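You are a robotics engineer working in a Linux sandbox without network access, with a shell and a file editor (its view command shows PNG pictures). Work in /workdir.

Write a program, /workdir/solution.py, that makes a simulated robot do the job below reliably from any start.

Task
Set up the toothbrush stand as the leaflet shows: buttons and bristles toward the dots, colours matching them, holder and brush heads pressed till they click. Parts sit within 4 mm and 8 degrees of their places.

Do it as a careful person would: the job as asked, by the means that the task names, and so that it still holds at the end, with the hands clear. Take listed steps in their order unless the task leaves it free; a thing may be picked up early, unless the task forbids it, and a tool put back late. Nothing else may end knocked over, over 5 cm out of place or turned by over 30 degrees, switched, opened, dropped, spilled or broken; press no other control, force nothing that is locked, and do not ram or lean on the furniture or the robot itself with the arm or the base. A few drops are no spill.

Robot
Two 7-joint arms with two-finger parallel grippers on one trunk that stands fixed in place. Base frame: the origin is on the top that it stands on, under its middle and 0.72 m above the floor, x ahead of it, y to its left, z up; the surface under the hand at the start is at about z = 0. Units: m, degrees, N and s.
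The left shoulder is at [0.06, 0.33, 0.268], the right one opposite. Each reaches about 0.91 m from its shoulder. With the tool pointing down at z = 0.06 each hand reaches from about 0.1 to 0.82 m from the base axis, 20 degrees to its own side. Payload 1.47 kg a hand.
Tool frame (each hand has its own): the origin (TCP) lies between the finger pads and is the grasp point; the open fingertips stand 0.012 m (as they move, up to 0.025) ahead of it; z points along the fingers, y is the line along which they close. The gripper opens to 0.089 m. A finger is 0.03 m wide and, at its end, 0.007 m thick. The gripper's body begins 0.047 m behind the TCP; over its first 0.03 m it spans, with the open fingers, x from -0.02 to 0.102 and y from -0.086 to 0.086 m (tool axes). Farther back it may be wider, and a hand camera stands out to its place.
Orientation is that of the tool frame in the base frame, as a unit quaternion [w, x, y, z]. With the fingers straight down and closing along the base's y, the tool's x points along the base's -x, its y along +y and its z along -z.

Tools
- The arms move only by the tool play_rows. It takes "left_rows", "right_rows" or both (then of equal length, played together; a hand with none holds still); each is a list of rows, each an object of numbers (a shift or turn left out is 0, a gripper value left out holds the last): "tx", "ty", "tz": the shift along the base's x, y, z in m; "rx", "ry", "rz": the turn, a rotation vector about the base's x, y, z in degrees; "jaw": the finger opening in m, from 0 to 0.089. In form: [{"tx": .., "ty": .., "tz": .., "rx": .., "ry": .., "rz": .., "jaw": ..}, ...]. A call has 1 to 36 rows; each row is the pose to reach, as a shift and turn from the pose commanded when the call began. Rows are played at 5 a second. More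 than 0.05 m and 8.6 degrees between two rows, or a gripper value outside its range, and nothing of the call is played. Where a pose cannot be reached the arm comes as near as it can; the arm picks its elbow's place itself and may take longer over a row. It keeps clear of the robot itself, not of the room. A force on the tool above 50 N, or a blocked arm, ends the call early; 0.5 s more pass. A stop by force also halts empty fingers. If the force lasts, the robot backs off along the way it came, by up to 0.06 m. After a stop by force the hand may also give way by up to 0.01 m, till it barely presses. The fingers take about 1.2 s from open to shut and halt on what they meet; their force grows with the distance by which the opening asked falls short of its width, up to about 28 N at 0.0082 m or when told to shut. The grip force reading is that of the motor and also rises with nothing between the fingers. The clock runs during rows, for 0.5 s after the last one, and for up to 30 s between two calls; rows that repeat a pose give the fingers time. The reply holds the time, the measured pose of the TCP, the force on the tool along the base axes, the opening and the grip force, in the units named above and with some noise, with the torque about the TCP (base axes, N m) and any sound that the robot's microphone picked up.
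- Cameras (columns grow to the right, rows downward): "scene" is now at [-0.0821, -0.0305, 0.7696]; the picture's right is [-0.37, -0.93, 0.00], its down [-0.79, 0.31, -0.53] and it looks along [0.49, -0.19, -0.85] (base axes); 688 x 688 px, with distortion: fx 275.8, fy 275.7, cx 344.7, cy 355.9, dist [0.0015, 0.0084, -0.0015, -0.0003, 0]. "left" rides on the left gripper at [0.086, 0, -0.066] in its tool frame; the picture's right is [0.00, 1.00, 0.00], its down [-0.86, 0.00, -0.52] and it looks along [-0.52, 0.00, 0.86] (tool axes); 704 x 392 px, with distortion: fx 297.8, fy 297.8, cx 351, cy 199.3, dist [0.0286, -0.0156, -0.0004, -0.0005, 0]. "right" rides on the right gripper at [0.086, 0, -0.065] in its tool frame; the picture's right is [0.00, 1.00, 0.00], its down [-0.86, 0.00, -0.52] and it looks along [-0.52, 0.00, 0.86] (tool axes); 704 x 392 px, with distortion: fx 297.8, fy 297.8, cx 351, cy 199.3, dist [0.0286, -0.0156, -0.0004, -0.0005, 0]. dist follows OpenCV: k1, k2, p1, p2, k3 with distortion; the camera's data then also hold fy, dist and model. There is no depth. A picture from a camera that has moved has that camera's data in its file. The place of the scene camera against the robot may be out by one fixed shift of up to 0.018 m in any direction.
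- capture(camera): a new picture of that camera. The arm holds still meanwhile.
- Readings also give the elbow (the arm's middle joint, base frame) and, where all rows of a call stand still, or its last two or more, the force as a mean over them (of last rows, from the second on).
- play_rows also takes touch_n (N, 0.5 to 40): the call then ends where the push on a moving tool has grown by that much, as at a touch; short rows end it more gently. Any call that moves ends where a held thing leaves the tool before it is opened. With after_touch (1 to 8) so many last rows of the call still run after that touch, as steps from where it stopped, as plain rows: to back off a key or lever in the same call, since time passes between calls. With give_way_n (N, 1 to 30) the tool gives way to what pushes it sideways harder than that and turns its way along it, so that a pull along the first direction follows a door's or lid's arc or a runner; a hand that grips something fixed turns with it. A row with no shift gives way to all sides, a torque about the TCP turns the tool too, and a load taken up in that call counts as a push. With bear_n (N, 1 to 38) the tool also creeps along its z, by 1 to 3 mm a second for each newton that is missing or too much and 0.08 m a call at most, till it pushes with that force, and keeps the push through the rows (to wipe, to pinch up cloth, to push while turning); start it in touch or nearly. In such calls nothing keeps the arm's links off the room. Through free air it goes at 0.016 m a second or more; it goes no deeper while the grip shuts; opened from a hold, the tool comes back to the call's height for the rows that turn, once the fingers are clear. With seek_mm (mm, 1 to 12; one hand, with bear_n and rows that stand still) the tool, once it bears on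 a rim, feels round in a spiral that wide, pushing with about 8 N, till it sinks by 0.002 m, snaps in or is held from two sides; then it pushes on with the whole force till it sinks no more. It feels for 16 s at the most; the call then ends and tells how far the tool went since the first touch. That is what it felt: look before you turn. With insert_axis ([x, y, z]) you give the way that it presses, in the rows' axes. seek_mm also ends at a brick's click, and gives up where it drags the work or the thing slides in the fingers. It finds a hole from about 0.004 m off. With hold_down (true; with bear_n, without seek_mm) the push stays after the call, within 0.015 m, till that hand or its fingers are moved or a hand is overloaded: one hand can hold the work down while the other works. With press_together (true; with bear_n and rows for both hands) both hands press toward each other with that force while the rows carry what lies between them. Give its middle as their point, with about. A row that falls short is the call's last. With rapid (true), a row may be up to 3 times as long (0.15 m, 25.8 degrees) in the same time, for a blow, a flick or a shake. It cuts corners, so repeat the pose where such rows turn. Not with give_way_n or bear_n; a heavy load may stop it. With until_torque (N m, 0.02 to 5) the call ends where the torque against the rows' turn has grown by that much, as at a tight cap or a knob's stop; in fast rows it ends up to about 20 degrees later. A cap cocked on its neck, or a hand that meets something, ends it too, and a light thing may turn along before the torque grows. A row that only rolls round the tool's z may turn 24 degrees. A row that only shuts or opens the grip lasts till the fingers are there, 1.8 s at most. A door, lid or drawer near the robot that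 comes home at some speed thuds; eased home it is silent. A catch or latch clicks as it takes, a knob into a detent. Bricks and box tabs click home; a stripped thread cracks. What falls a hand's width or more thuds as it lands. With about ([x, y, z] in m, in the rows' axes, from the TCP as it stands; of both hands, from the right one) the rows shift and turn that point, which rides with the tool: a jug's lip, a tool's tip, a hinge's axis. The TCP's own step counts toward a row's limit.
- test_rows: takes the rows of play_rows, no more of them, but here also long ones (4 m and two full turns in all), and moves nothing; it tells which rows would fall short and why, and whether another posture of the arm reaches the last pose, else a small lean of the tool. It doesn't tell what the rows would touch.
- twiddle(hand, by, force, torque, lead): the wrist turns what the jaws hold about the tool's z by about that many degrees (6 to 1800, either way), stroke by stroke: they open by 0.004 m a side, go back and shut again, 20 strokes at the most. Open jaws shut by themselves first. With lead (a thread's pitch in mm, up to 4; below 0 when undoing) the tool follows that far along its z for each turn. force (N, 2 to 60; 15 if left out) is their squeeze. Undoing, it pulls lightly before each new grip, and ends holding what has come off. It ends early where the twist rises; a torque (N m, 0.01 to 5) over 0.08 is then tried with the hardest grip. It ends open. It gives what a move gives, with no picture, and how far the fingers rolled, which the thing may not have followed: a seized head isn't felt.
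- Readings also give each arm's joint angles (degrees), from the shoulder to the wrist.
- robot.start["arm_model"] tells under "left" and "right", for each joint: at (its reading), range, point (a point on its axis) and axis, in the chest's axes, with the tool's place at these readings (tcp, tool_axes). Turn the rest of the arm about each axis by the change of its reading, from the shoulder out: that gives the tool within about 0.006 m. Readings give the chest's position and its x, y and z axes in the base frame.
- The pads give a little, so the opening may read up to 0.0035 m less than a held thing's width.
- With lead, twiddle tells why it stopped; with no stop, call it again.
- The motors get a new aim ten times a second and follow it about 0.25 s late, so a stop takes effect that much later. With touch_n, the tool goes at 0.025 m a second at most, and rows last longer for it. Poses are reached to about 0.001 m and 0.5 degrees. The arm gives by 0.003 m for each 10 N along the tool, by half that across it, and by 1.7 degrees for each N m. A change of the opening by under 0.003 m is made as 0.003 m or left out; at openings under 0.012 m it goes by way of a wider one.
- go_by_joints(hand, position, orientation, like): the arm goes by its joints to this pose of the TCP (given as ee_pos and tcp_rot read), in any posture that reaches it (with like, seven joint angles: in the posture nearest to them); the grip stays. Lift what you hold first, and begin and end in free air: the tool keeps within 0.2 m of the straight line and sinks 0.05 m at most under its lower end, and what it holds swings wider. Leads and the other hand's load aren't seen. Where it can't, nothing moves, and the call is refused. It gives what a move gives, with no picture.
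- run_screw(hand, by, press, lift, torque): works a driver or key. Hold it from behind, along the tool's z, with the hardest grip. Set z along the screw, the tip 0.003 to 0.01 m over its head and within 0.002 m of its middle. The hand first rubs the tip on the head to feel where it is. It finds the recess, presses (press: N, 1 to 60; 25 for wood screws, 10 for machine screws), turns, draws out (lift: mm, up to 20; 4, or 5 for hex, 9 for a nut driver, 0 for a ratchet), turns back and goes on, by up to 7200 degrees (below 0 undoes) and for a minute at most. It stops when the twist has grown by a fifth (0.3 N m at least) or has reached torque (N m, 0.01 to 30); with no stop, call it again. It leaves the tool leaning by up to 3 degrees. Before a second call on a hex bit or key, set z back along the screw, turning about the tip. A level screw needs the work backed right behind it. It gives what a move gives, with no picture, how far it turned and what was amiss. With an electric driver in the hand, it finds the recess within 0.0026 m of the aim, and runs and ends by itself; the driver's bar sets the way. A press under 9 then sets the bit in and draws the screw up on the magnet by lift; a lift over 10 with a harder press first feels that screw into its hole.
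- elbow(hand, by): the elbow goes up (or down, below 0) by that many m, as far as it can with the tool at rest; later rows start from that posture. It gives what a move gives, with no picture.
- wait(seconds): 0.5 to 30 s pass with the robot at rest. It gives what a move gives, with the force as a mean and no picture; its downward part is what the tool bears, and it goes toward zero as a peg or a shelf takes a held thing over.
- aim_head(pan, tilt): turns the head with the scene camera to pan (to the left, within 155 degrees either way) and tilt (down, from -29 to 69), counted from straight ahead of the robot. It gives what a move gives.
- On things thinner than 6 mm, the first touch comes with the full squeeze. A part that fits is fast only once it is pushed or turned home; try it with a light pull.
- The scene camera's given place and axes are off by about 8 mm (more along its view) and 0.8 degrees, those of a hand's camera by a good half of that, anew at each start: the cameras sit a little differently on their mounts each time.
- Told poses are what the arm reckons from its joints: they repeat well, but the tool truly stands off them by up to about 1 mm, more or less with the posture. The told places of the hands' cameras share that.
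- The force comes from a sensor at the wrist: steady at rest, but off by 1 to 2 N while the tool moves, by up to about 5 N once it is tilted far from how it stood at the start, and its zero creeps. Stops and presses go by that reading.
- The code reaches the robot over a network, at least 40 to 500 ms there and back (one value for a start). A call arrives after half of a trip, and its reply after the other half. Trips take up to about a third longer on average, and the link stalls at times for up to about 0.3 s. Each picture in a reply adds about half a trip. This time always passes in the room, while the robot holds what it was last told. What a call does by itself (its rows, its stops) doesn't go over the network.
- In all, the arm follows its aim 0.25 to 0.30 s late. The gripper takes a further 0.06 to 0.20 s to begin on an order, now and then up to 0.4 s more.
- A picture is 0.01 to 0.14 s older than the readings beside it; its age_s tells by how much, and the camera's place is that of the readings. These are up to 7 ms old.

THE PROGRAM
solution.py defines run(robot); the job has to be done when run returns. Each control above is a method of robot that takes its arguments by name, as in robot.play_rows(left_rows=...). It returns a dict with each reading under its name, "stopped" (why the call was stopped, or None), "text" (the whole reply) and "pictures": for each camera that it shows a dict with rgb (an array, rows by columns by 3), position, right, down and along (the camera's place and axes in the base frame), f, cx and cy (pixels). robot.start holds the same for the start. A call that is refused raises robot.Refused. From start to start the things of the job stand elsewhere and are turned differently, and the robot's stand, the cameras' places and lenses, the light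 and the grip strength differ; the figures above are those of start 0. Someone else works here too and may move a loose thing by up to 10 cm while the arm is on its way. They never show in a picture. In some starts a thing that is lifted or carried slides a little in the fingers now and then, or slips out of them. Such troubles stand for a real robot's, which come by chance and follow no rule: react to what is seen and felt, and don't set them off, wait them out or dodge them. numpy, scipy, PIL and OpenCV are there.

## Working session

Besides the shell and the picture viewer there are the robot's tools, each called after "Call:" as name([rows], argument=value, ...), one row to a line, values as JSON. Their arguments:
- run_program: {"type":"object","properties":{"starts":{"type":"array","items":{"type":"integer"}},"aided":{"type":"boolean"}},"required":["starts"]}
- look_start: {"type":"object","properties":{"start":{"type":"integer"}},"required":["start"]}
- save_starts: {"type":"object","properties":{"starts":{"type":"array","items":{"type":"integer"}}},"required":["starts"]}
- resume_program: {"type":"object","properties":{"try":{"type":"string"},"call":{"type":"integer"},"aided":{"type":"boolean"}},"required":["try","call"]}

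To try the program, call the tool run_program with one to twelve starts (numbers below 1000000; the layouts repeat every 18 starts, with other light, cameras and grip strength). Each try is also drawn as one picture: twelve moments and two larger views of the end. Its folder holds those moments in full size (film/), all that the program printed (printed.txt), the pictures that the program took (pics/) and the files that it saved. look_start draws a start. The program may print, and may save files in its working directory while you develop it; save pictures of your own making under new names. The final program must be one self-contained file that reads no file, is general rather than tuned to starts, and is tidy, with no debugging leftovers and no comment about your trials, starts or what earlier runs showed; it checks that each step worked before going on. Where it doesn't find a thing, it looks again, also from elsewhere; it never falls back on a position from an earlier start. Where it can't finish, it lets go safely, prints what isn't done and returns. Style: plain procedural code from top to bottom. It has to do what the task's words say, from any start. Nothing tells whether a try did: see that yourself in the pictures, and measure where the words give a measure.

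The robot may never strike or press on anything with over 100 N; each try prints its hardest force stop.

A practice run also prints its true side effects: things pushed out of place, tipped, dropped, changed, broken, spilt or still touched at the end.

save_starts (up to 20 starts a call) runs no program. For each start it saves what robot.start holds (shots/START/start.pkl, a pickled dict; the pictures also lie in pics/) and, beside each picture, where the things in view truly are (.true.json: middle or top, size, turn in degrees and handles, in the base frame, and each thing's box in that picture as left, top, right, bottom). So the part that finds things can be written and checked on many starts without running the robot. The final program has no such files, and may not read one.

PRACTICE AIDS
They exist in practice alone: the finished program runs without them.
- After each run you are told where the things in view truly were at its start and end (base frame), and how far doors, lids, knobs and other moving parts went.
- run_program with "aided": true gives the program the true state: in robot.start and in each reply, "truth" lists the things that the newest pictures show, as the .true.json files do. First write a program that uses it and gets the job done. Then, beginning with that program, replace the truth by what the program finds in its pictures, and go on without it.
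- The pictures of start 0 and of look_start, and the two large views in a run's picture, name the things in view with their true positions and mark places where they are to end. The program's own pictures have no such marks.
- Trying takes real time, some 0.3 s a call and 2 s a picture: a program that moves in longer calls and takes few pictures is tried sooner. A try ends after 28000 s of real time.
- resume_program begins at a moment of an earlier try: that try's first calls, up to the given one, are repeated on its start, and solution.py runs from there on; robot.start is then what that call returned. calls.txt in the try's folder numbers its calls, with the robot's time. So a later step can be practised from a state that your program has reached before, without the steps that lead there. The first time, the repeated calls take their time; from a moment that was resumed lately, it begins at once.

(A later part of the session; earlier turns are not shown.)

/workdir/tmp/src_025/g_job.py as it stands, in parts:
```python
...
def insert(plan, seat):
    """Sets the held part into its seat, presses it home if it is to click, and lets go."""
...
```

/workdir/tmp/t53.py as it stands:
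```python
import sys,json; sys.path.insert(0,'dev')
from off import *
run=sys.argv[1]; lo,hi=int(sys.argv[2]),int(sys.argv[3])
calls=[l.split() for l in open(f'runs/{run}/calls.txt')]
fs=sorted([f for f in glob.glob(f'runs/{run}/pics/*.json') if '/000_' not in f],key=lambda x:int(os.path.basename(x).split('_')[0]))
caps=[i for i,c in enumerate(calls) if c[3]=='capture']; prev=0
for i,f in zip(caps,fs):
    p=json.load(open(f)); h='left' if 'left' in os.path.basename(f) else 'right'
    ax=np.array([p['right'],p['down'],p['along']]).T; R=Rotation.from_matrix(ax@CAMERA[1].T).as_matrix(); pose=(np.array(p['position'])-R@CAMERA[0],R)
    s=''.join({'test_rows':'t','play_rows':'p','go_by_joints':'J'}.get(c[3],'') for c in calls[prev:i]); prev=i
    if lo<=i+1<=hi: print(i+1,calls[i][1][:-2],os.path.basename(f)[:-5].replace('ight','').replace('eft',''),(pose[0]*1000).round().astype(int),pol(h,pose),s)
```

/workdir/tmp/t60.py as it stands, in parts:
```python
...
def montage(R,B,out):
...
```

Call:
run_program(starts=[127,128,130,132,135,137,138,141,142,147,152,154])

```text
start 127: the program ran to its end; ended at 1232 s after 765 calls; force stops 0; side effects: none; picture: runs/027_start127/film.png
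truly, at the start (base frame, m): toothbrush base middle [0.366, 0.19, 0.013], turned 44.0 degrees; toothbrush handle middle [0.27, 0.059, 0.07], turned -139.0 degrees; colour ring middle [0.643, 0.55, 0.004], turned 117.0 degrees; bristle cover middle [0.377, 0.577, 0.013], turned -36.0 degrees; toothbrush handle middle [0.201, 0.05, 0.07], turned -117.0 degrees; colour ring middle [0.494, 0.421, 0.004], turned -151.0 degrees; bristle cover middle [0.47, 0.46, 0.013], turned -129.0 degrees; toothbrush handle middle [0.169, -0.03, 0.07], turned -99.0 degrees; colour ring middle [0.662, 0.328, 0.004], turned 179.0 degrees; bristle cover middle [0.509, 0.644, 0.013], turned 129.0 degrees; toothbrush handle middle [0.11, 0.018, 0.07], turned -107.0 degrees; colour ring middle [0.616, 0.444, 0.012], turned 70.0 degrees; bristle cover middle [0.723, 0.322, 0.013], turned -82.0 degrees; tooth tumbler middle [0.313, 0.349, 0.038], turned -134.0 degrees; mint paste tube middle [0.249, -0.033, 0.056], turned 47.0 degrees; sand timer middle [0.288, -0.081, 0.038], turned 97.0 degrees
truly, at the end (base frame, m): toothbrush base middle [0.366, 0.19, 0.013], turned 44.0 degrees; toothbrush handle middle [0.448, 0.231, 0.078], turned 43.0 degrees; colour ring middle [0.324, 0.109, 0.127], turned 57.0 degrees; bristle cover middle [0.326, 0.107, 0.188], turned -136.0 degrees; toothbrush handle middle [0.406, 0.19, 0.078], turned 43.0 degrees; colour ring middle [0.365, 0.15, 0.127], turned 149.0 degrees; bristle cover middle [0.368, 0.147, 0.188], turned -136.0 degrees; toothbrush handle middle [0.365, 0.15, 0.078], turned 44.0 degrees; colour ring middle [0.407, 0.19, 0.127], turned 158.0 degrees; bristle cover middle [0.409, 0.187, 0.188], turned 44.0 degrees; toothbrush handle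 middle [0.323, 0.11, 0.078], turned 44.0 degrees; colour ring middle [0.449, 0.23, 0.127], turned 64.0 degrees; bristle cover middle [0.451, 0.228, 0.188], turned -136.0 degrees; tooth tumbler middle [0.288, 0.158, 0.054], turned -178.0 degrees; mint paste tube middle [0.365, 0.232, 0.082], turned 44.0 degrees; sand timer middle [0.4, 0.266, 0.058], turned -173.0 degrees
The toothbrush stand is set up.

start 128: the program ran to its end; ended at 1297 s after 826 calls; force stops 0; side effects: none; picture: runs/027_start128/film.png
truly, at the start (base frame, m): toothbrush base middle [0.288, 0.293, 0.013], turned 136.0 degrees; toothbrush handle middle [0.33, 0.081, 0.07], turned -111.0 degrees; colour ring middle [0.433, 0.288, 0.004], turned 136.0 degrees; bristle cover middle [0.403, 0.517, 0.013], turned -155.0 degrees; toothbrush handle middle [0.259, 0.083, 0.07], turned -143.0 degrees; colour ring middle [0.354, 0.408, 0.004], turned 87.0 degrees; bristle cover middle [0.347, 0.474, 0.013], turned 32.0 degrees; toothbrush handle middle [0.189, 0.024, 0.07], turned -117.0 degrees; colour ring middle [0.715, 0.277, 0.004], turned -146.0 degrees; bristle cover middle [0.642, 0.328, 0.013], turned 127.0 degrees; toothbrush handle middle [0.095, 0.013, 0.07], turned -119.0 degrees; colour ring middle [0.372, 0.364, 0.004], turned -176.0 degrees; bristle cover middle [0.664, 0.559, 0.013], turned 124.0 degrees; tooth tumbler middle [0.223, 0.181, 0.038], turned -68.0 degrees; mint paste tube middle [0.254, -0.045, 0.056], turned 77.0 degrees; sand timer middle [0.154, 0.086, 0.038], turned -138.0 degrees
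truly, at the end (base frame, m): toothbrush base middle [0.288, 0.293, 0.013], turned 136.0 degrees; toothbrush handle middle [0.327, 0.294, 0.078], turned 133.0 degrees; colour ring middle [0.37, 0.254, 0.127], turned 128.0 degrees; bristle cover middle [0.373, 0.256, 0.188], turned 137.0 degrees; toothbrush handle middle [0.37, 0.254, 0.078], turned 140.0 degrees; colour ring middle [0.327, 0.294, 0.127], turned 39.0 degrees; bristle cover middle [0.331, 0.296, 0.188], turned -44.0 degrees; toothbrush handle middle [0.286, 0.334, 0.078], turned 136.0 degrees; colour ring middle [0.285, 0.334, 0.127], turned -141.0 degrees; bristle cover middle [0.288, 0.336, 0.188], turned 136.0 degrees; toothbrush handle middle [0.244, 0.374, 0.078], turned 135.0 degrees; colour ring middle [0.244, 0.373, 0.127], turned -172.0 degrees; bristle cover middle [0.248, 0.376, 0.188], turned 136.0 degrees; tooth tumbler middle [0.323, 0.217, 0.054], turned -53.0 degrees; mint paste tube middle [0.246, 0.29, 0.082], turned 136.0 degrees; sand timer middle [0.21, 0.324, 0.058], turned -69.0 degrees
The toothbrush stand is set up.

start 130: the program ran to its end; ended at 1164 s after 734 calls; force stops 0; side effects: none; picture: runs/027_start130/film.png
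truly, at the start (base frame, m): toothbrush base middle [0.287, 0.344, 0.013], turned -45.0 degrees; toothbrush handle middle [0.286, 0.171, 0.07], turned -123.0 degrees; colour ring middle [0.358, 0.562, 0.004], turned -120.0 degrees; bristle cover middle [0.637, 0.594, 0.013], turned 62.0 degrees; toothbrush handle middle [0.279, 0.084, 0.07], turned -131.0 degrees; colour ring middle [0.479, 0.559, 0.004], turned 54.0 degrees; bristle cover middle [0.379, 0.481, 0.013], turned 158.0 degrees; toothbrush handle middle [0.207, 0.068, 0.07], turned -150.0 degrees; colour ring middle [0.408, 0.38, 0.004], turned -25.0 degrees; bristle cover middle [0.727, 0.286, 0.013], turned 127.0 degrees; toothbrush handle middle [0.095, -0.023, 0.07], turned -162.0 degrees; colour ring middle [0.339, 0.458, 0.004], turned -39.0 degrees; bristle cover middle [0.674, 0.361, 0.013], turned -82.0 degrees; tooth tumbler middle [0.434, 0.191, 0.038], turned 88.0 degrees; mint paste tube middle [0.242, 0.119, 0.056], turned 36.0 degrees; sand timer middle [0.135, 0.231, 0.038], turned 42.0 degrees
truly, at the end (base frame, m): toothbrush base middle [0.287, 0.344, 0.013], turned -45.0 degrees; toothbrush handle middle [0.248, 0.345, 0.078], turned -47.0 degrees; colour ring middle [0.207, 0.386, 0.127], turned -128.0 degrees; bristle cover middle [0.205, 0.384, 0.188], turned 134.0 degrees; toothbrush handle middle [0.207, 0.386, 0.078], turned -46.0 degrees; colour ring middle [0.248, 0.345, 0.127], turned 26.0 degrees; bristle cover middle [0.246, 0.343, 0.188], turned 134.0 degrees; toothbrush handle middle [0.288, 0.304, 0.078], turned -48.0 degrees; colour ring middle [0.288, 0.304, 0.127], turned -44.0 degrees; bristle cover middle [0.286, 0.302, 0.188], turned 134.0 degrees; toothbrush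 handle middle [0.329, 0.263, 0.078], turned -46.0 degrees; colour ring middle [0.329, 0.263, 0.127], turned -80.0 degrees; bristle cover middle [0.326, 0.26, 0.188], turned -45.0 degrees; tooth tumbler middle [0.255, 0.422, 0.054], turned 131.0 degrees; mint paste tube middle [0.33, 0.346, 0.082], turned 134.0 degrees; sand timer middle [0.365, 0.31, 0.058], turned 86.0 degrees
The toothbrush stand is set up.

start 132: the program ran to its end; ended at 1156 s after 726 calls; force stops 0; side effects: none; picture: runs/027_start132/film.png
truly, at the start (base frame, m): toothbrush base middle [0.382, 0.255, 0.013], turned -127.0 degrees; toothbrush handle middle [0.238, 0.148, 0.07], turned -97.0 degrees; colour ring middle [0.549, 0.426, 0.012], turned 38.0 degrees; bristle cover middle [0.426, 0.508, 0.013], turned 36.0 degrees; toothbrush handle middle [0.242, 0.066, 0.07], turned -135.0 degrees; colour ring middle [0.612, 0.617, 0.004], turned -100.0 degrees; bristle cover middle [0.517, 0.511, 0.013], turned -32.0 degrees; toothbrush handle middle [0.184, -0.024, 0.07], turned -100.0 degrees; colour ring middle [0.777, 0.389, 0.004], turned -96.0 degrees; bristle cover middle [0.51, 0.71, 0.013], turned 59.0 degrees; toothbrush handle middle [0.139, -0.056, 0.07], turned -143.0 degrees; colour ring middle [0.509, 0.209, 0.004], turned 36.0 degrees; bristle cover middle [0.395, 0.433, 0.013], turned 4.0 degrees; tooth tumbler middle [0.281, -0.045, 0.038], turned 63.0 degrees; mint paste tube middle [0.183, 0.272, 0.056], turned 102.0 degrees; sand timer middle [0.274, 0.358, 0.038], turned 152.0 degrees
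truly, at the end (base frame, m): toothbrush base middle [0.382, 0.255, 0.013], turned -127.0 degrees; toothbrush handle middle [0.343, 0.249, 0.078], turned -129.0 degrees; colour ring middle [0.413, 0.34, 0.127], turned 31.0 degrees; bristle cover middle [0.411, 0.343, 0.188], turned 52.0 degrees; toothbrush handle middle [0.413, 0.341, 0.078], turned -127.0 degrees; colour ring middle [0.378, 0.295, 0.127], turned -128.0 degrees; bristle cover middle [0.376, 0.297, 0.188], turned -128.0 degrees; toothbrush handle middle [0.307, 0.203, 0.078], turned -128.0 degrees; colour ring middle [0.343, 0.248, 0.127], turned -118.0 degrees; bristle cover middle [0.341, 0.251, 0.188], turned 52.0 degrees; toothbrush handle middle [0.378, 0.295, 0.078], turned -127.0 degrees; colour ring middle [0.307, 0.204, 0.127], turned 27.0 degrees; bristle cover middle [0.305, 0.205, 0.188], turned -127.0 degrees; tooth tumbler middle [0.455, 0.298, 0.054], turned 118.0 degrees; mint paste tube middle [0.39, 0.214, 0.082], turned -127.0 degrees; sand timer middle [0.36, 0.174, 0.058], turned 121.0 degrees
The toothbrush stand is set up.

start 135: the program ran to its end; ended at 1328 s after 731 calls; force stops 0; side effects: none; picture: runs/027_start135/film.png
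truly, at the start (base frame, m): toothbrush base middle [0.388, 0.254, 0.013], turned -135.0 degrees; toothbrush handle middle [0.29, 0.075, 0.07], turned -147.0 degrees; colour ring middle [0.717, 0.407, 0.004], turned -125.0 degrees; bristle cover middle [0.704, 0.513, 0.013], turned 169.0 degrees; toothbrush handle middle [0.232, 0.117, 0.07], turned -133.0 degrees; colour ring middle [0.644, 0.38, 0.004], turned -36.0 degrees; bristle cover middle [0.489, 0.54, 0.013], turned -103.0 degrees; toothbrush handle middle [0.278, -0.028, 0.07], turned -153.0 degrees; bristle cover middle [0.301, 0.42, 0.013], turned -37.0 degrees; toothbrush handle middle [0.073, 0.035, 0.07], turned -165.0 degrees; colour ring middle [0.557, 0.623, 0.004], turned -88.0 degrees; bristle cover middle [0.379, 0.592, 0.013], turned -156.0 degrees; tooth tumbler middle [0.162, 0.144, 0.038], turned -76.0 degrees; mint paste tube middle [0.201, -0.032, 0.056], turned 122.0 degrees; sand timer middle [0.198, 0.271, 0.038], turned -48.0 degrees; toothbrush head middle [0.662, 0.476, 0.042], turned -136.0 degrees
truly, at the end (base frame, m): toothbrush base middle [0.388, 0.254, 0.013], turned -135.0 degrees; toothbrush handle middle [0.43, 0.335, 0.078], turned -135.0 degrees; colour ring middle [0.43, 0.335, 0.127], turned -125.0 degrees; bristle cover middle [0.429, 0.338, 0.188], turned -135.0 degrees; toothbrush handle middle [0.349, 0.253, 0.078], turned -135.0 degrees; colour ring middle [0.39, 0.294, 0.127], turned -52.0 degrees; bristle cover middle [0.387, 0.296, 0.188], turned -135.0 degrees; toothbrush handle middle [0.389, 0.294, 0.078], turned -135.0 degrees; colour ring middle [0.348, 0.253, 0.127], turned -174.0 degrees; bristle cover middle [0.347, 0.255, 0.188], turned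 -135.0 degrees; toothbrush handle middle [0.308, 0.212, 0.078], turned -136.0 degrees; colour ring middle [0.308, 0.211, 0.127], turned -143.0 degrees; bristle cover middle [0.305, 0.214, 0.188], turned -134.0 degrees; tooth tumbler middle [0.466, 0.287, 0.054], turned -28.0 degrees; mint paste tube middle [0.39, 0.212, 0.082], turned -135.0 degrees; sand timer middle [0.356, 0.176, 0.058], turned -48.0 degrees
The toothbrush stand is set up.

start 137: the program ran to its end; ended at 1308 s after 742 calls; force stops 0; side effects: none; picture: runs/027_start137/film.png
truly, at the start (base frame, m): toothbrush base middle [0.328, 0.395, 0.013], turned -47.0 degrees; toothbrush handle middle [0.397, 0.137, 0.07], turned -162.0 degrees; colour ring middle [0.753, 0.363, 0.004], turned -49.0 degrees; bristle cover middle [0.706, 0.31, 0.013], turned -161.0 degrees; toothbrush handle middle [0.305, 0.154, 0.07], turned -156.0 degrees; colour ring middle [0.487, 0.658, 0.004], turned -149.0 degrees; bristle cover middle [0.437, 0.202, 0.013], turned 112.0 degrees; toothbrush handle middle [0.207, 0.044, 0.07], turned -130.0 degrees; colour ring middle [0.36, 0.534, 0.004], turned 112.0 degrees; bristle cover middle [0.497, 0.461, 0.013], turned 161.0 degrees; toothbrush handle middle [0.27, 0.01, 0.07], turned -169.0 degrees; colour ring middle [0.512, 0.292, 0.004], turned 88.0 degrees; bristle cover middle [0.534, 0.521, 0.013], turned 163.0 degrees; tooth tumbler middle [0.287, 0.253, 0.038], turned -69.0 degrees; mint paste tube middle [0.147, -0.03, 0.056], turned 52.0 degrees; toothbrush head middle [0.68, 0.488, 0.042], turned -133.0 degrees
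truly, at the end (base frame, m): toothbrush base middle [0.328, 0.395, 0.013], turned -46.0 degrees; toothbrush handle middle [0.368, 0.312, 0.078], turned -49.0 degrees; colour ring middle [0.247, 0.439, 0.127], turned -28.0 degrees; bristle cover middle [0.245, 0.436, 0.188], turned 134.0 degrees; toothbrush handle middle [0.328, 0.355, 0.078], turned -48.0 degrees; colour ring middle [0.289, 0.396, 0.127], turned -167.0 degrees; bristle cover middle [0.286, 0.394, 0.188], turned 133.0 degrees; toothbrush handle middle [0.247, 0.439, 0.078], turned -45.0 degrees; colour ring middle [0.328, 0.355, 0.127], turned 88.0 degrees; bristle cover middle [0.325, 0.351, 0.188], turned 134.0 degrees; toothbrush handle middle [0.288, 0.396, 0.078], turned -48.0 degrees; colour ring middle [0.368, 0.312, 0.127], turned 92.0 degrees; bristle cover middle [0.365, 0.309, 0.188], turned 133.0 degrees; tooth tumbler middle [0.297, 0.473, 0.054], turned -26.0 degrees; mint paste tube middle [0.37, 0.396, 0.082], turned 133.0 degrees; sand timer middle [0.405, 0.36, 0.058], turned -175.0 degrees
The toothbrush stand is set up.

start 138: the program ran to its end; ended at 1456 s after 886 calls; force stops 0; side effects: none; picture: runs/027_start138/film.png
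truly, at the start (base frame, m): toothbrush base middle [0.262, -0.37, 0.013], turned -46.0 degrees; toothbrush handle middle [0.485, -0.368, 0.07], turned -66.0 degrees; colour ring middle [0.342, -0.263, 0.004], turned 123.0 degrees; bristle cover middle [0.124, -0.265, 0.013], turned 110.0 degrees; toothbrush handle middle [0.437, -0.439, 0.07], turned -69.0 degrees; colour ring middle [0.376, -0.082, 0.004], turned -51.0 degrees; bristle cover middle [0.44, -0.224, 0.013], turned -41.0 degrees; toothbrush handle middle [0.643, -0.387, 0.07], turned -66.0 degrees; colour ring middle [0.372, -0.324, 0.004], turned 124.0 degrees; bristle cover middle [0.204, -0.125, 0.013], turned 45.0 degrees; toothbrush handle middle [0.634, -0.509, 0.07], turned -23.0 degrees; colour ring middle [0.364, 0.095, 0.004], turned -78.0 degrees; bristle cover middle [0.279, -0.195, 0.013], turned 157.0 degrees; tooth tumbler middle [0.535, -0.468, 0.038], turned 21.0 degrees; mint paste tube middle [0.459, -0.302, 0.056], turned -72.0 degrees; sand timer middle [0.565, -0.312, 0.038], turned 133.0 degrees
truly, at the end (base frame, m): toothbrush base middle [0.262, -0.37, 0.013], turned -46.0 degrees; toothbrush handle middle [0.181, -0.328, 0.078], turned -48.0 degrees; colour ring middle [0.182, -0.327, 0.127], turned 113.0 degrees; bristle cover middle [0.18, -0.33, 0.188], turned -46.0 degrees; toothbrush handle middle [0.263, -0.41, 0.078], turned -46.0 degrees; colour ring middle [0.222, -0.369, 0.127], turned -99.0 degrees; bristle cover middle [0.22, -0.371, 0.188], turned -45.0 degrees; toothbrush handle middle [0.303, -0.452, 0.078], turned -46.0 degrees; colour ring middle [0.263, -0.41, 0.127], turned 97.0 degrees; bristle cover middle [0.26, -0.413, 0.188], turned -46.0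 degrees; toothbrush handle middle [0.222, -0.369, 0.078], turned -47.0 degrees; colour ring middle [0.303, -0.451, 0.127], turned -166.0 degrees; bristle cover middle [0.3, -0.455, 0.188], turned 134.0 degrees; tooth tumbler middle [0.23, -0.292, 0.054], turned 21.0 degrees; mint paste tube middle [0.303, -0.368, 0.082], turned -46.0 degrees; sand timer middle [0.339, -0.404, 0.058], turned 121.0 degrees
the right hand was stopped on its way
the right hand was stopped on its way
the fingers did not get down to the blue cover
the right hand was stopped on its way
The toothbrush stand is set up.

start 141: the program ran to its end; ended at 1310 s after 799 calls; force stops 0; side effects: none; picture: runs/027_start141/film.png
truly, at the start (base frame, m): toothbrush base middle [0.382, -0.268, 0.013], turned -43.0 degrees; toothbrush handle middle [0.542, -0.358, 0.07], turned -56.0 degrees; colour ring middle [0.119, 0.066, 0.004], turned 50.0 degrees; bristle cover middle [0.208, -0.261, 0.013], turned -174.0 degrees; toothbrush handle middle [0.601, -0.384, 0.07], turned -70.0 degrees; colour ring middle [0.141, -0.235, 0.004], turned -114.0 degrees; bristle cover middle [0.318, 0.079, 0.013], turned -106.0 degrees; toothbrush handle middle [0.571, -0.422, 0.07], turned -54.0 degrees; colour ring middle [0.118, -0.005, 0.012], turned 76.0 degrees; bristle cover middle [0.077, -0.072, 0.013], turned 44.0 degrees; toothbrush handle middle [0.652, -0.499, 0.07], turned -41.0 degrees; colour ring middle [-0.007, -0.16, 0.004], turned -54.0 degrees; bristle cover middle [0.438, -0.183, 0.013], turned -11.0 degrees; tooth tumbler middle [0.515, -0.452, 0.038], turned -136.0 degrees; mint paste tube middle [0.359, -0.576, 0.056], turned -154.0 degrees; sand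 timer middle [0.625, -0.533, 0.038], turned -29.0 degrees
truly, at the end (base frame, m): toothbrush base middle [0.382, -0.268, 0.013], turned -43.0 degrees; toothbrush handle middle [0.342, -0.269, 0.078], turned -43.0 degrees; colour ring middle [0.3, -0.229, 0.127], turned -12.0 degrees; bristle cover middle [0.299, -0.231, 0.188], turned -43.0 degrees; toothbrush handle middle [0.3, -0.229, 0.078], turned -42.0 degrees; colour ring middle [0.343, -0.268, 0.127], turned -143.0 degrees; bristle cover middle [0.34, -0.271, 0.188], turned 137.0 degrees; toothbrush handle middle [0.385, -0.308, 0.078], turned -42.0 degrees; colour ring middle [0.385, -0.308, 0.127], turned 26.0 degrees; bristle cover middle [0.383, -0.311, 0.188], turned 137.0 degrees; toothbrush handle middle [0.427, -0.348, 0.078], turned -43.0 degrees; colour ring middle [0.427, -0.348, 0.127], turned 99.0 degrees; bristle cover middle [0.425, -0.351, 0.188], turned -43.0 degrees; tooth tumbler middle [0.347, -0.191, 0.054], turned -44.0 degrees; mint paste tube middle [0.425, -0.264, 0.082], turned 136.0 degrees; sand timer middle [0.46, -0.298, 0.058], turned -7.0 degrees
The toothbrush stand is set up.

start 142: the program ran to its end; ended at 1273 s after 767 calls; force stops 0; side effects: none; picture: runs/027_start142/film.png
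truly, at the start (base frame, m): toothbrush base middle [0.315, 0.357, 0.013], turned -131.0 degrees; toothbrush handle middle [0.301, 0.079, 0.07], turned -95.0 degrees; colour ring middle [0.446, 0.285, 0.004], turned -43.0 degrees; bristle cover middle [0.674, 0.358, 0.013], turned 133.0 degrees; toothbrush handle middle [0.234, 0.183, 0.07], turned -170.0 degrees; colour ring middle [0.404, 0.506, 0.004], turned -100.0 degrees; bristle cover middle [0.541, 0.285, 0.013], turned 150.0 degrees; toothbrush handle middle [0.145, 0.067, 0.07], turned -138.0 degrees; colour ring middle [0.496, 0.34, 0.004], turned -109.0 degrees; bristle cover middle [0.579, 0.539, 0.013], turned -28.0 degrees; toothbrush handle middle [0.207, 0.106, 0.07], turned -113.0 degrees; colour ring middle [0.741, 0.372, 0.004], turned -172.0 degrees; bristle cover middle [0.596, 0.603, 0.013], turned -82.0 degrees; tooth tumbler middle [0.357, 0.129, 0.038], turned -73.0 degrees; mint paste tube middle [0.214, -0.094, 0.056], turned 13.0 degrees; sand timer middle [0.16, 0.26, 0.038], turned -132.0 degrees
truly, at the end (base frame, m): toothbrush base middle [0.315, 0.357, 0.013], turned -131.0 degrees; toothbrush handle middle [0.237, 0.31, 0.078], turned -131.0 degrees; colour ring middle [0.351, 0.441, 0.127], turned -16.0 degrees; bristle cover middle [0.35, 0.444, 0.188], turned -131.0 degrees; toothbrush handle middle [0.352, 0.441, 0.078], turned -130.0 degrees; colour ring middle [0.314, 0.398, 0.127], turned -119.0 degrees; bristle cover middle [0.312, 0.4, 0.188], turned 49.0 degrees; toothbrush handle middle [0.314, 0.398, 0.078], turned -132.0 degrees; colour ring middle [0.274, 0.353, 0.127], turned -109.0 degrees; bristle cover middle [0.272, 0.356, 0.188], turned -130.0 degrees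; toothbrush handle middle [0.274, 0.354, 0.078], turned -135.0 degrees; colour ring middle [0.237, 0.311, 0.127], turned -177.0 degrees; bristle cover middle [0.235, 0.313, 0.188], turned -131.0 degrees; tooth tumbler middle [0.391, 0.396, 0.054], turned -38.0 degrees; mint paste tube middle [0.32, 0.316, 0.082], turned 48.0 degrees; sand timer middle [0.288, 0.278, 0.058], turned -124.0 degrees
the tumbler is not where it was
The toothbrush stand is set up.

start 147: the program ran to its end; ended at 1490 s after 992 calls; force stops 0; side effects: none; picture: runs/027_start147/film.png
truly, at the start (base frame, m): toothbrush base middle [0.345, -0.308, 0.013], turned 136.0 degrees; toothbrush handle middle [0.162, -0.212, 0.07], turned 118.0 degrees; colour ring middle [0.505, -0.231, 0.004], turned 66.0 degrees; bristle cover middle [0.629, -0.632, 0.013], turned -25.0 degrees; toothbrush handle middle [0.219, -0.159, 0.07], turned 138.0 degrees; colour ring middle [0.488, -0.185, 0.004], turned -19.0 degrees; toothbrush handle middle [0.125, -0.028, 0.07], turned 129.0 degrees; colour ring middle [0.383, -0.181, 0.004], turned -67.0 degrees; bristle cover middle [0.596, -0.279, 0.013], turned 75.0 degrees; toothbrush handle middle [0.139, 0.042, 0.07], turned 98.0 degrees; colour ring middle [0.665, -0.598, 0.004], turned -154.0 degrees; bristle cover middle [0.622, -0.359, 0.013], turned 90.0 degrees; tooth tumbler middle [0.29, -0.017, 0.038], turned 111.0 degrees; mint paste tube middle [0.033, -0.129, 0.056], turned 68.0 degrees; sand timer middle [-0.093, -0.127, 0.038], turned 105.0 degrees; toothbrush head middle [0.533, -0.648, 0.042], turned 132.0 degrees
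truly, at the end (base frame, m): toothbrush base middle [0.344, -0.308, 0.013], turned 136.0 degrees; toothbrush handle middle [0.301, -0.228, 0.078], turned 133.0 degrees; colour ring middle [0.427, -0.348, 0.127], turned 53.0 degrees; bristle cover middle [0.43, -0.344, 0.188], turned -43.0 degrees; toothbrush handle middle [0.427, -0.348, 0.078], turned 135.0 degrees; colour ring middle [0.385, -0.308, 0.127], turned -29.0 degrees; bristle cover middle [0.389, -0.305, 0.188], turned -43.0 degrees; toothbrush handle middle [0.385, -0.308, 0.078], turned 138.0 degrees; colour ring middle [0.344, -0.268, 0.127], turned -84.0 degrees; bristle cover middle [0.346, -0.264, 0.188], turned 137.0 degrees; toothbrush handle middle [0.343, -0.268, 0.078], turned 135.0 degrees; bristle cover middle [0.304, -0.225, 0.188], turned 137.0 degrees; tooth tumbler middle [0.379, -0.384, 0.054], turned 52.0 degrees; mint paste tube middle [0.303, -0.311, 0.082], turned -44.0 degrees; sand timer middle [0.267, -0.276, 0.058], turned -125.0 degrees; toothbrush head middle [0.302, -0.227, 0.165], turned 137.0 degrees
the left hand was stopped on its way
there is no free way for the left hand
The toothbrush stand is set up.

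start 152: the program ran to its end; ended at 1373 s after 800 calls; force stops 0; side effects: none; picture: runs/027_start152/film.png
truly, at the start (base frame, m): toothbrush base middle [0.346, -0.31, 0.013], turned -147.0 degrees; toothbrush handle middle [0.573, -0.291, 0.07], turned -66.0 degrees; colour ring middle [0.149, -0.241, 0.004], turned -90.0 degrees; bristle cover middle [-0.031, -0.246, 0.013], turned -6.0 degrees; toothbrush handle middle [0.616, -0.349, 0.07], turned -76.0 degrees; colour ring middle [0.294, -0.159, 0.004], turned 89.0 degrees; bristle cover middle [0.342, 0.044, 0.013], turned -108.0 degrees; toothbrush handle middle [0.558, -0.418, 0.07], turned -50.0 degrees; colour ring middle [0.272, 0.166, 0.004], turned 41.0 degrees; bristle cover middle [0.061, -0.093, 0.013], turned 49.0 degrees; toothbrush handle middle [0.624, -0.527, 0.07], turned -26.0 degrees; colour ring middle [-0.041, -0.162, 0.004], turned 36.0 degrees; bristle cover middle [0.186, -0.183, 0.013], turned 29.0 degrees; tooth tumbler middle [0.714, -0.468, 0.038], turned -73.0 degrees; mint paste tube middle [0.381, -0.497, 0.056], turned 177.0 degrees; sand timer middle [0.444, -0.583, 0.038], turned -161.0 degrees
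truly, at the end (base frame, m): toothbrush base middle [0.346, -0.31, 0.013], turned -147.0 degrees; toothbrush handle middle [0.355, -0.271, 0.078], turned -146.0 degrees; colour ring middle [0.404, -0.239, 0.127], turned -114.0 degrees; bristle cover middle [0.402, -0.236, 0.188], turned -147.0 degrees; toothbrush handle middle [0.404, -0.239, 0.078], turned -147.0 degrees; colour ring middle [0.355, -0.271, 0.127], turned 64.0 degrees; bristle cover middle [0.354, -0.268, 0.188], turned -147.0 degrees; toothbrush handle middle [0.258, -0.334, 0.078], turned -147.0 degrees; colour ring middle [0.307, -0.302, 0.127], turned -21.0 degrees; bristle cover middle [0.305, -0.3, 0.188], turned 33.0 degrees; toothbrush handle middle [0.307, -0.303, 0.078], turned -148.0 degrees; colour ring middle [0.259, -0.334, 0.127], turned -153.0 degrees; bristle cover middle [0.257, -0.331, 0.188], turned 33.0 degrees; tooth tumbler middle [0.429, -0.293, 0.054], turned -54.0 degrees; mint paste tube middle [0.339, -0.352, 0.082], turned -147.0 degrees; sand timer middle [0.298, -0.378, 0.058], turned -144.0 degrees
The toothbrush stand is set up.

start 154: the program ran to its end; ended at 2186 s after 1922 calls; force stops 0; side effects: none; picture: runs/027_start154/film.png
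truly, at the start (base frame, m): toothbrush base middle [0.385, 0.278, 0.013], turned -134.0 degrees; toothbrush handle middle [0.355, 0.078, 0.07], turned -125.0 degrees; colour ring middle [0.718, 0.317, 0.004], turned -175.0 degrees; bristle cover middle [0.508, 0.238, 0.013], turned -161.0 degrees; toothbrush handle middle [0.274, 0.126, 0.07], turned -148.0 degrees; colour ring middle [0.353, 0.429, 0.004], turned -119.0 degrees; bristle cover middle [0.321, 0.371, 0.013], turned -5.0 degrees; toothbrush handle middle [0.272, -0.045, 0.07], turned -153.0 degrees; colour ring middle [0.634, 0.344, 0.004], turned 0.0 degrees; bristle cover middle [0.524, 0.551, 0.013], turned 150.0 degrees; toothbrush handle middle [0.098, 0.033, 0.07], turned -126.0 degrees; colour ring middle [0.546, 0.452, 0.012], turned -90.0 degrees; bristle cover middle [0.214, 0.263, 0.013], turned 94.0 degrees; tooth tumbler middle [0.272, 0.413, 0.038], turned 141.0 degrees; mint paste tube middle [0.223, 0.073, 0.056], turned 24.0 degrees; toothbrush head middle [0.673, 0.491, 0.042], turned -145.0 degrees
truly, at the end (base frame, m): toothbrush base middle [0.386, 0.278, 0.013], turned -134.0 degrees; toothbrush handle middle [0.386, 0.318, 0.078], turned -133.0 degrees; colour ring middle [0.427, 0.36, 0.127], turned -172.0 degrees; bristle cover middle [0.425, 0.362, 0.188], turned 46.0 degrees; toothbrush handle middle [0.305, 0.235, 0.078], turned -134.0 degrees; colour ring middle [0.387, 0.318, 0.127], turned -142.0 degrees; bristle cover middle [0.384, 0.32, 0.188], turned -134.0 degrees; toothbrush handle middle [0.427, 0.359, 0.078], turned -134.0 degrees; colour ring middle [0.346, 0.276, 0.127], turned -19.0 degrees; bristle cover middle [0.343, 0.278, 0.188], turned 46.0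 degrees; toothbrush handle middle [0.346, 0.277, 0.078], turned -136.0 degrees; colour ring middle [0.305, 0.235, 0.127], turned -112.0 degrees; bristle cover middle [0.301, 0.238, 0.188], turned 46.0 degrees; tooth tumbler middle [0.463, 0.311, 0.054], turned 112.0 degrees; mint paste tube middle [0.387, 0.235, 0.082], turned 45.0 degrees; sand timer middle [0.353, 0.2, 0.058], turned -141.0 degrees
the fingers did not get down to the timer
the fingers did not get down to the timer
the right hand was stopped on its way
the right hand was stopped on its way
the fingers did not get down to the timer
the fingers did not get down to the timer
the fingers did not get down to the timer
the fingers did not get down to the timer
the fingers did not get down to the timer
the fingers did not get down to the timer
the fingers did not get down to the timer
the fingers did not get down to the timer
the fingers did not get down to the timer
the fingers did not get down to the timer
the fingers did not get down to the timer
the fingers did not get down to the timer
The toothbrush stand is set up.
```

```bash
cd /workdir; cat > tmp/t61.py <<'E'
import sys; sys.path.insert(0,'tmp')
from t60 import montage
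B={127:(.366,.19,44),128:(.288,.293,136),130:(.287,.344,-45),132:(.382,.255,-127),135:(.388,.254,-135),137:(.328,.395,-46),138:(.262,-.37,-46),141:(.382,-.268,-43),142:(.315,.357,-131),147:(.344,-.308,136),152:(.346,-.31,-147),154:(.386,.278,-134)}
montage('027',B,'tmp/a.png')
E
python tmp/t61.py; python tmp/t53.py 027_start154 95 1400 | cut -c1-100 | awk '$6+0!=227 && $6!="227]" && $6!="228]"' | grep -v -E "22[678]\]" | sed -E 's/t{8,}/T/g' | head -60
```

```text
107 170 130_l [273 127 176] [ 29 -44  18 165   0] tttpJp
112 180 136_l [273 127 136] [ 29 -44  14 166   0] pppp
119 192 144_l [388 556 136] [ 40  35  14 269   0] tpJpJp
149 233 177_l [195 154  76] [ 22 -52   8 106   0] tttpJpJpJp
154 241 183_l [195 154  77] [ 22 -53   8 106   0] pppp
161 253 191_l [373 222  89] [ 33 -19   9 245   0] tppJpp
169 266 199_l [373 222  89] [ 33 -19   9 245   0] ppppppp
174 272 205_l [369 366 288] [ 31   7  29 286 -15] tpJp
179 280 210_l [473 295 288] [ 41  -5  29 199 -15] tpJp
184 287 216_l [403 192 287] [ 37 -22  29 113 -15] tpJp
192 302 225_l [155 385 115] [ 11  30  12 191  36] tttppJp
232 343 267_l [158 388 114] [ 11  31  11 190  48] Tpp
537 632 583_l [155 384 115] [ 11  30  12 191  36] TpJpJpJpT
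593 677 640_l [158 388 114] [ 11  31  11 190  48] Tpp
660 724 708_l [155 385 116] [ 11  30  12 191  36] Tpp
715 768 765_l [158 389 115] [ 11  31  11 190  48] Tpp
777 814 828_l [156 384 115] [ 11  30  12 192  36] Tpp
808 856 860_l [223  73 148] [ 30 -58  15 261   0] tttpJpJpJp
813 865 865_l [223  74 141] [ 30 -57  14 261   0] pppp
820 873 872_l [388 236 175] [ 34 -16  17 241   0] tpJppp
826 885 878_l [388 237 175] [ 34 -16  17 241   0] ppppp
830 890 882_l [368 366 287] [ 31   7  29 286 -15] tpp
835 897 888_l [472 295 287] [ 41  -5  29 199 -15] tpJp
840 904 893_l [403 192 287] [ 37 -22  29 113 -15] tpJp
926 949 980_l [158 388 114] [ 11  31  11 190  48] TpJpJpT
993 992 1047_l [156 384 115] [ 11  30  11 192  36] Tpp
1060 1039 1115_l [158 388 115] [ 11  31  11 190  48] Tpp
1121 1085 1177_l [157 384 115] [ 11  29  12 192  36] Tpp
1188 1132 1245_l [158 388 115] [ 11  30  11 190  48] Tpp
1261 1186 1319_l [156 385 114] [ 11  30  11 192  36] T
1328 1237 1387_l [158 388 114] [ 11  31  11 190  48] Tpp
1363 1278 1422_l [154 383 115] [ 11  29  12 186  30] Tpp
1368 1287 1427_l [155 382 109] [ 11  29  11 186  30] pppp
1377 1304 1437_l [352 200 144] [ 32 -24  14  59  30] ttpJpJpp
1383 1316 1443_l [351 200 136] [ 32 -24  14  59  30] ppppp
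1389 1329 1449_l [368 365 287] [ 31   7  29 286 -15] tppJp
1394 1336 1454_l [471 295 287] [ 41  -5  29 198 -15] tpJp
1399 1343 1459_l [402 191 288] [ 37 -22  29 114 -15] tpJp
```

View /workdir/tmp/a.png

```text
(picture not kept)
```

```bash
cd /workdir; grep -n -E "timer|HEMMED|TROUBLE|WALL" runs/021_start64/log.txt | grep -v "fit " | cut -c1-170 | head -30; grep -n -A22 "TAKE timer" runs/021_start64/log.txt | grep -E "out of reach|touch_n|TAKE" | cut -c1-330 | head -20
```

```text
36:[45 70s] WALL -45 [755, 289]
89:[100 153s]   have timer [154. 382.   0.] y-1.6 t0.0
213:[190 335s] PLAN timer 312 left w23 cost3.6 pick[ 11  30   8 192  36] place[ 32 -24  10 197  36]
214:[190 335s] TAKE timer [154. 382.   0.] y-1.6 t0.0
223:[198 355s] TROUBLE in take : the fingers did not get down to the timer
229:[202 364s] TROUBLE in travel : there is no free way for the left hand
236:[211 376s] TROUBLE in travel : there is no free way for the left hand
243:[217 383s] PLAN timer 268 left w23 cost4.1 pick[ 11  29   8 187  30] place[ 32 -24  10 187  30]
244:[217 383s] TAKE timer [154.  382.    0.1] y-1.5 t0.0
251:[223 396s] TROUBLE in take : the fingers did not get down to the timer
255:[226 400s] TROUBLE in travel : there is no free way for the left hand
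262:[235 413s] TROUBLE in travel : there is no free way for the left hand
278:[250 419s] PLAN timer 206 left w23 cost4.8 pick[ 11  31   8 190  48] place[ 33 -23  10 195  48]
279:[250 419s] TAKE timer [154.1 382.    0.1] y-1.5 t0.0
286:[256 437s] TROUBLE in take : the fingers did not get down to the timer
292:[260 446s] TROUBLE in travel : there is no free way for the left hand
300:[270 460s] TROUBLE in travel : there is no free way for the left hand
328:[297 467s] PLAN timer 190 left w23 cost5.7 pick[ 12  30   8 185  48] place[ 33 -23  10 205  48]
329:[297 467s] TAKE timer [154. 382.  -0.] y-1.4 t0.0
339:[306 494s]   GRIP timer d[-0.1  0.1 -0.2] r[ 0. -0. -0.] s0.87
340:[306 494s] INSERT timer
348:[314 508s]   GRIP timer d[-0.  -0.1  0.1] r[-0. -0.  0.] s0.84
360:[320 521s] SET timer [78.1 31.4 20.4] y105.1 t0.1
925:[714 1236s] TROUBLE in travel : the left hand was stopped on its way
1307:[963 1760s] TROUBLE in travel : the left hand was stopped on its way
214:[190 335s] TAKE timer [154. 382.   0.] y-1.6 t0.0
222-[198 355s]   l n10 {'touch_n': 5} [155.3 383.6 105.5] F [0.6, -0.3, 0.2] jaw 36.7/0.0   {'left hand out of reach, approached as far as the arm can': "row 4 (row 4: the arm would meet the robot's body; short by 0.007 m and 0.0 degrees)"}
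227-[202 364s]   l n16 {'touch_n': 5} [216.1 418.9 165.1] F [0.2, -0.5, -0.2] jaw 50.8/0.0   
244:[217 383s] TAKE timer [154.  382.    0.1] y-1.5 t0.0
250-[223 396s]   l n10 {'touch_n': 5} [155.1 382.1 103. ] F [0.1, -0.2, -0.2] jaw 37.3/0.1   {'left hand out of reach, approached as far as the arm can': "row 4 (row 4: the arm would meet the robot's body; short by 0.006 m and 0.0 degrees)"}
279:[250 419s] TAKE timer [154.1 382.    0.1] y-1.5 t0.0
285-[256 437s]   l n10 {'touch_n': 5} [158.3 388.   97.4] F [0.4, -0.3, 0.3] jaw 36.7/0.1   {'left hand out of reach, approached as far as the arm can': "row 5 (row 5: the arm would meet the robot's body; short by 0.005 m and 0.0 degrees)"}
290-[260 446s]   l n16 {'touch_n': 5} [218.6 422.7 157.2] F [0.3, -0.2, 0.1] jaw 50.8/0.0   
329:[297 467s] TAKE timer [154. 382.  -0.] y-1.4 t0.0
335-[303 490s]   l n10 {'touch_n': 5} [159.8 386.8  78.4] F [0.4, -0.3, 0.0] jaw 36.7/0.1   
346-[313 508s]   l n6 {'touch_n': 4} [361.6 203.  142.1] F [0.1, -0.1, -0.4] jaw 22.9/27.7   
```

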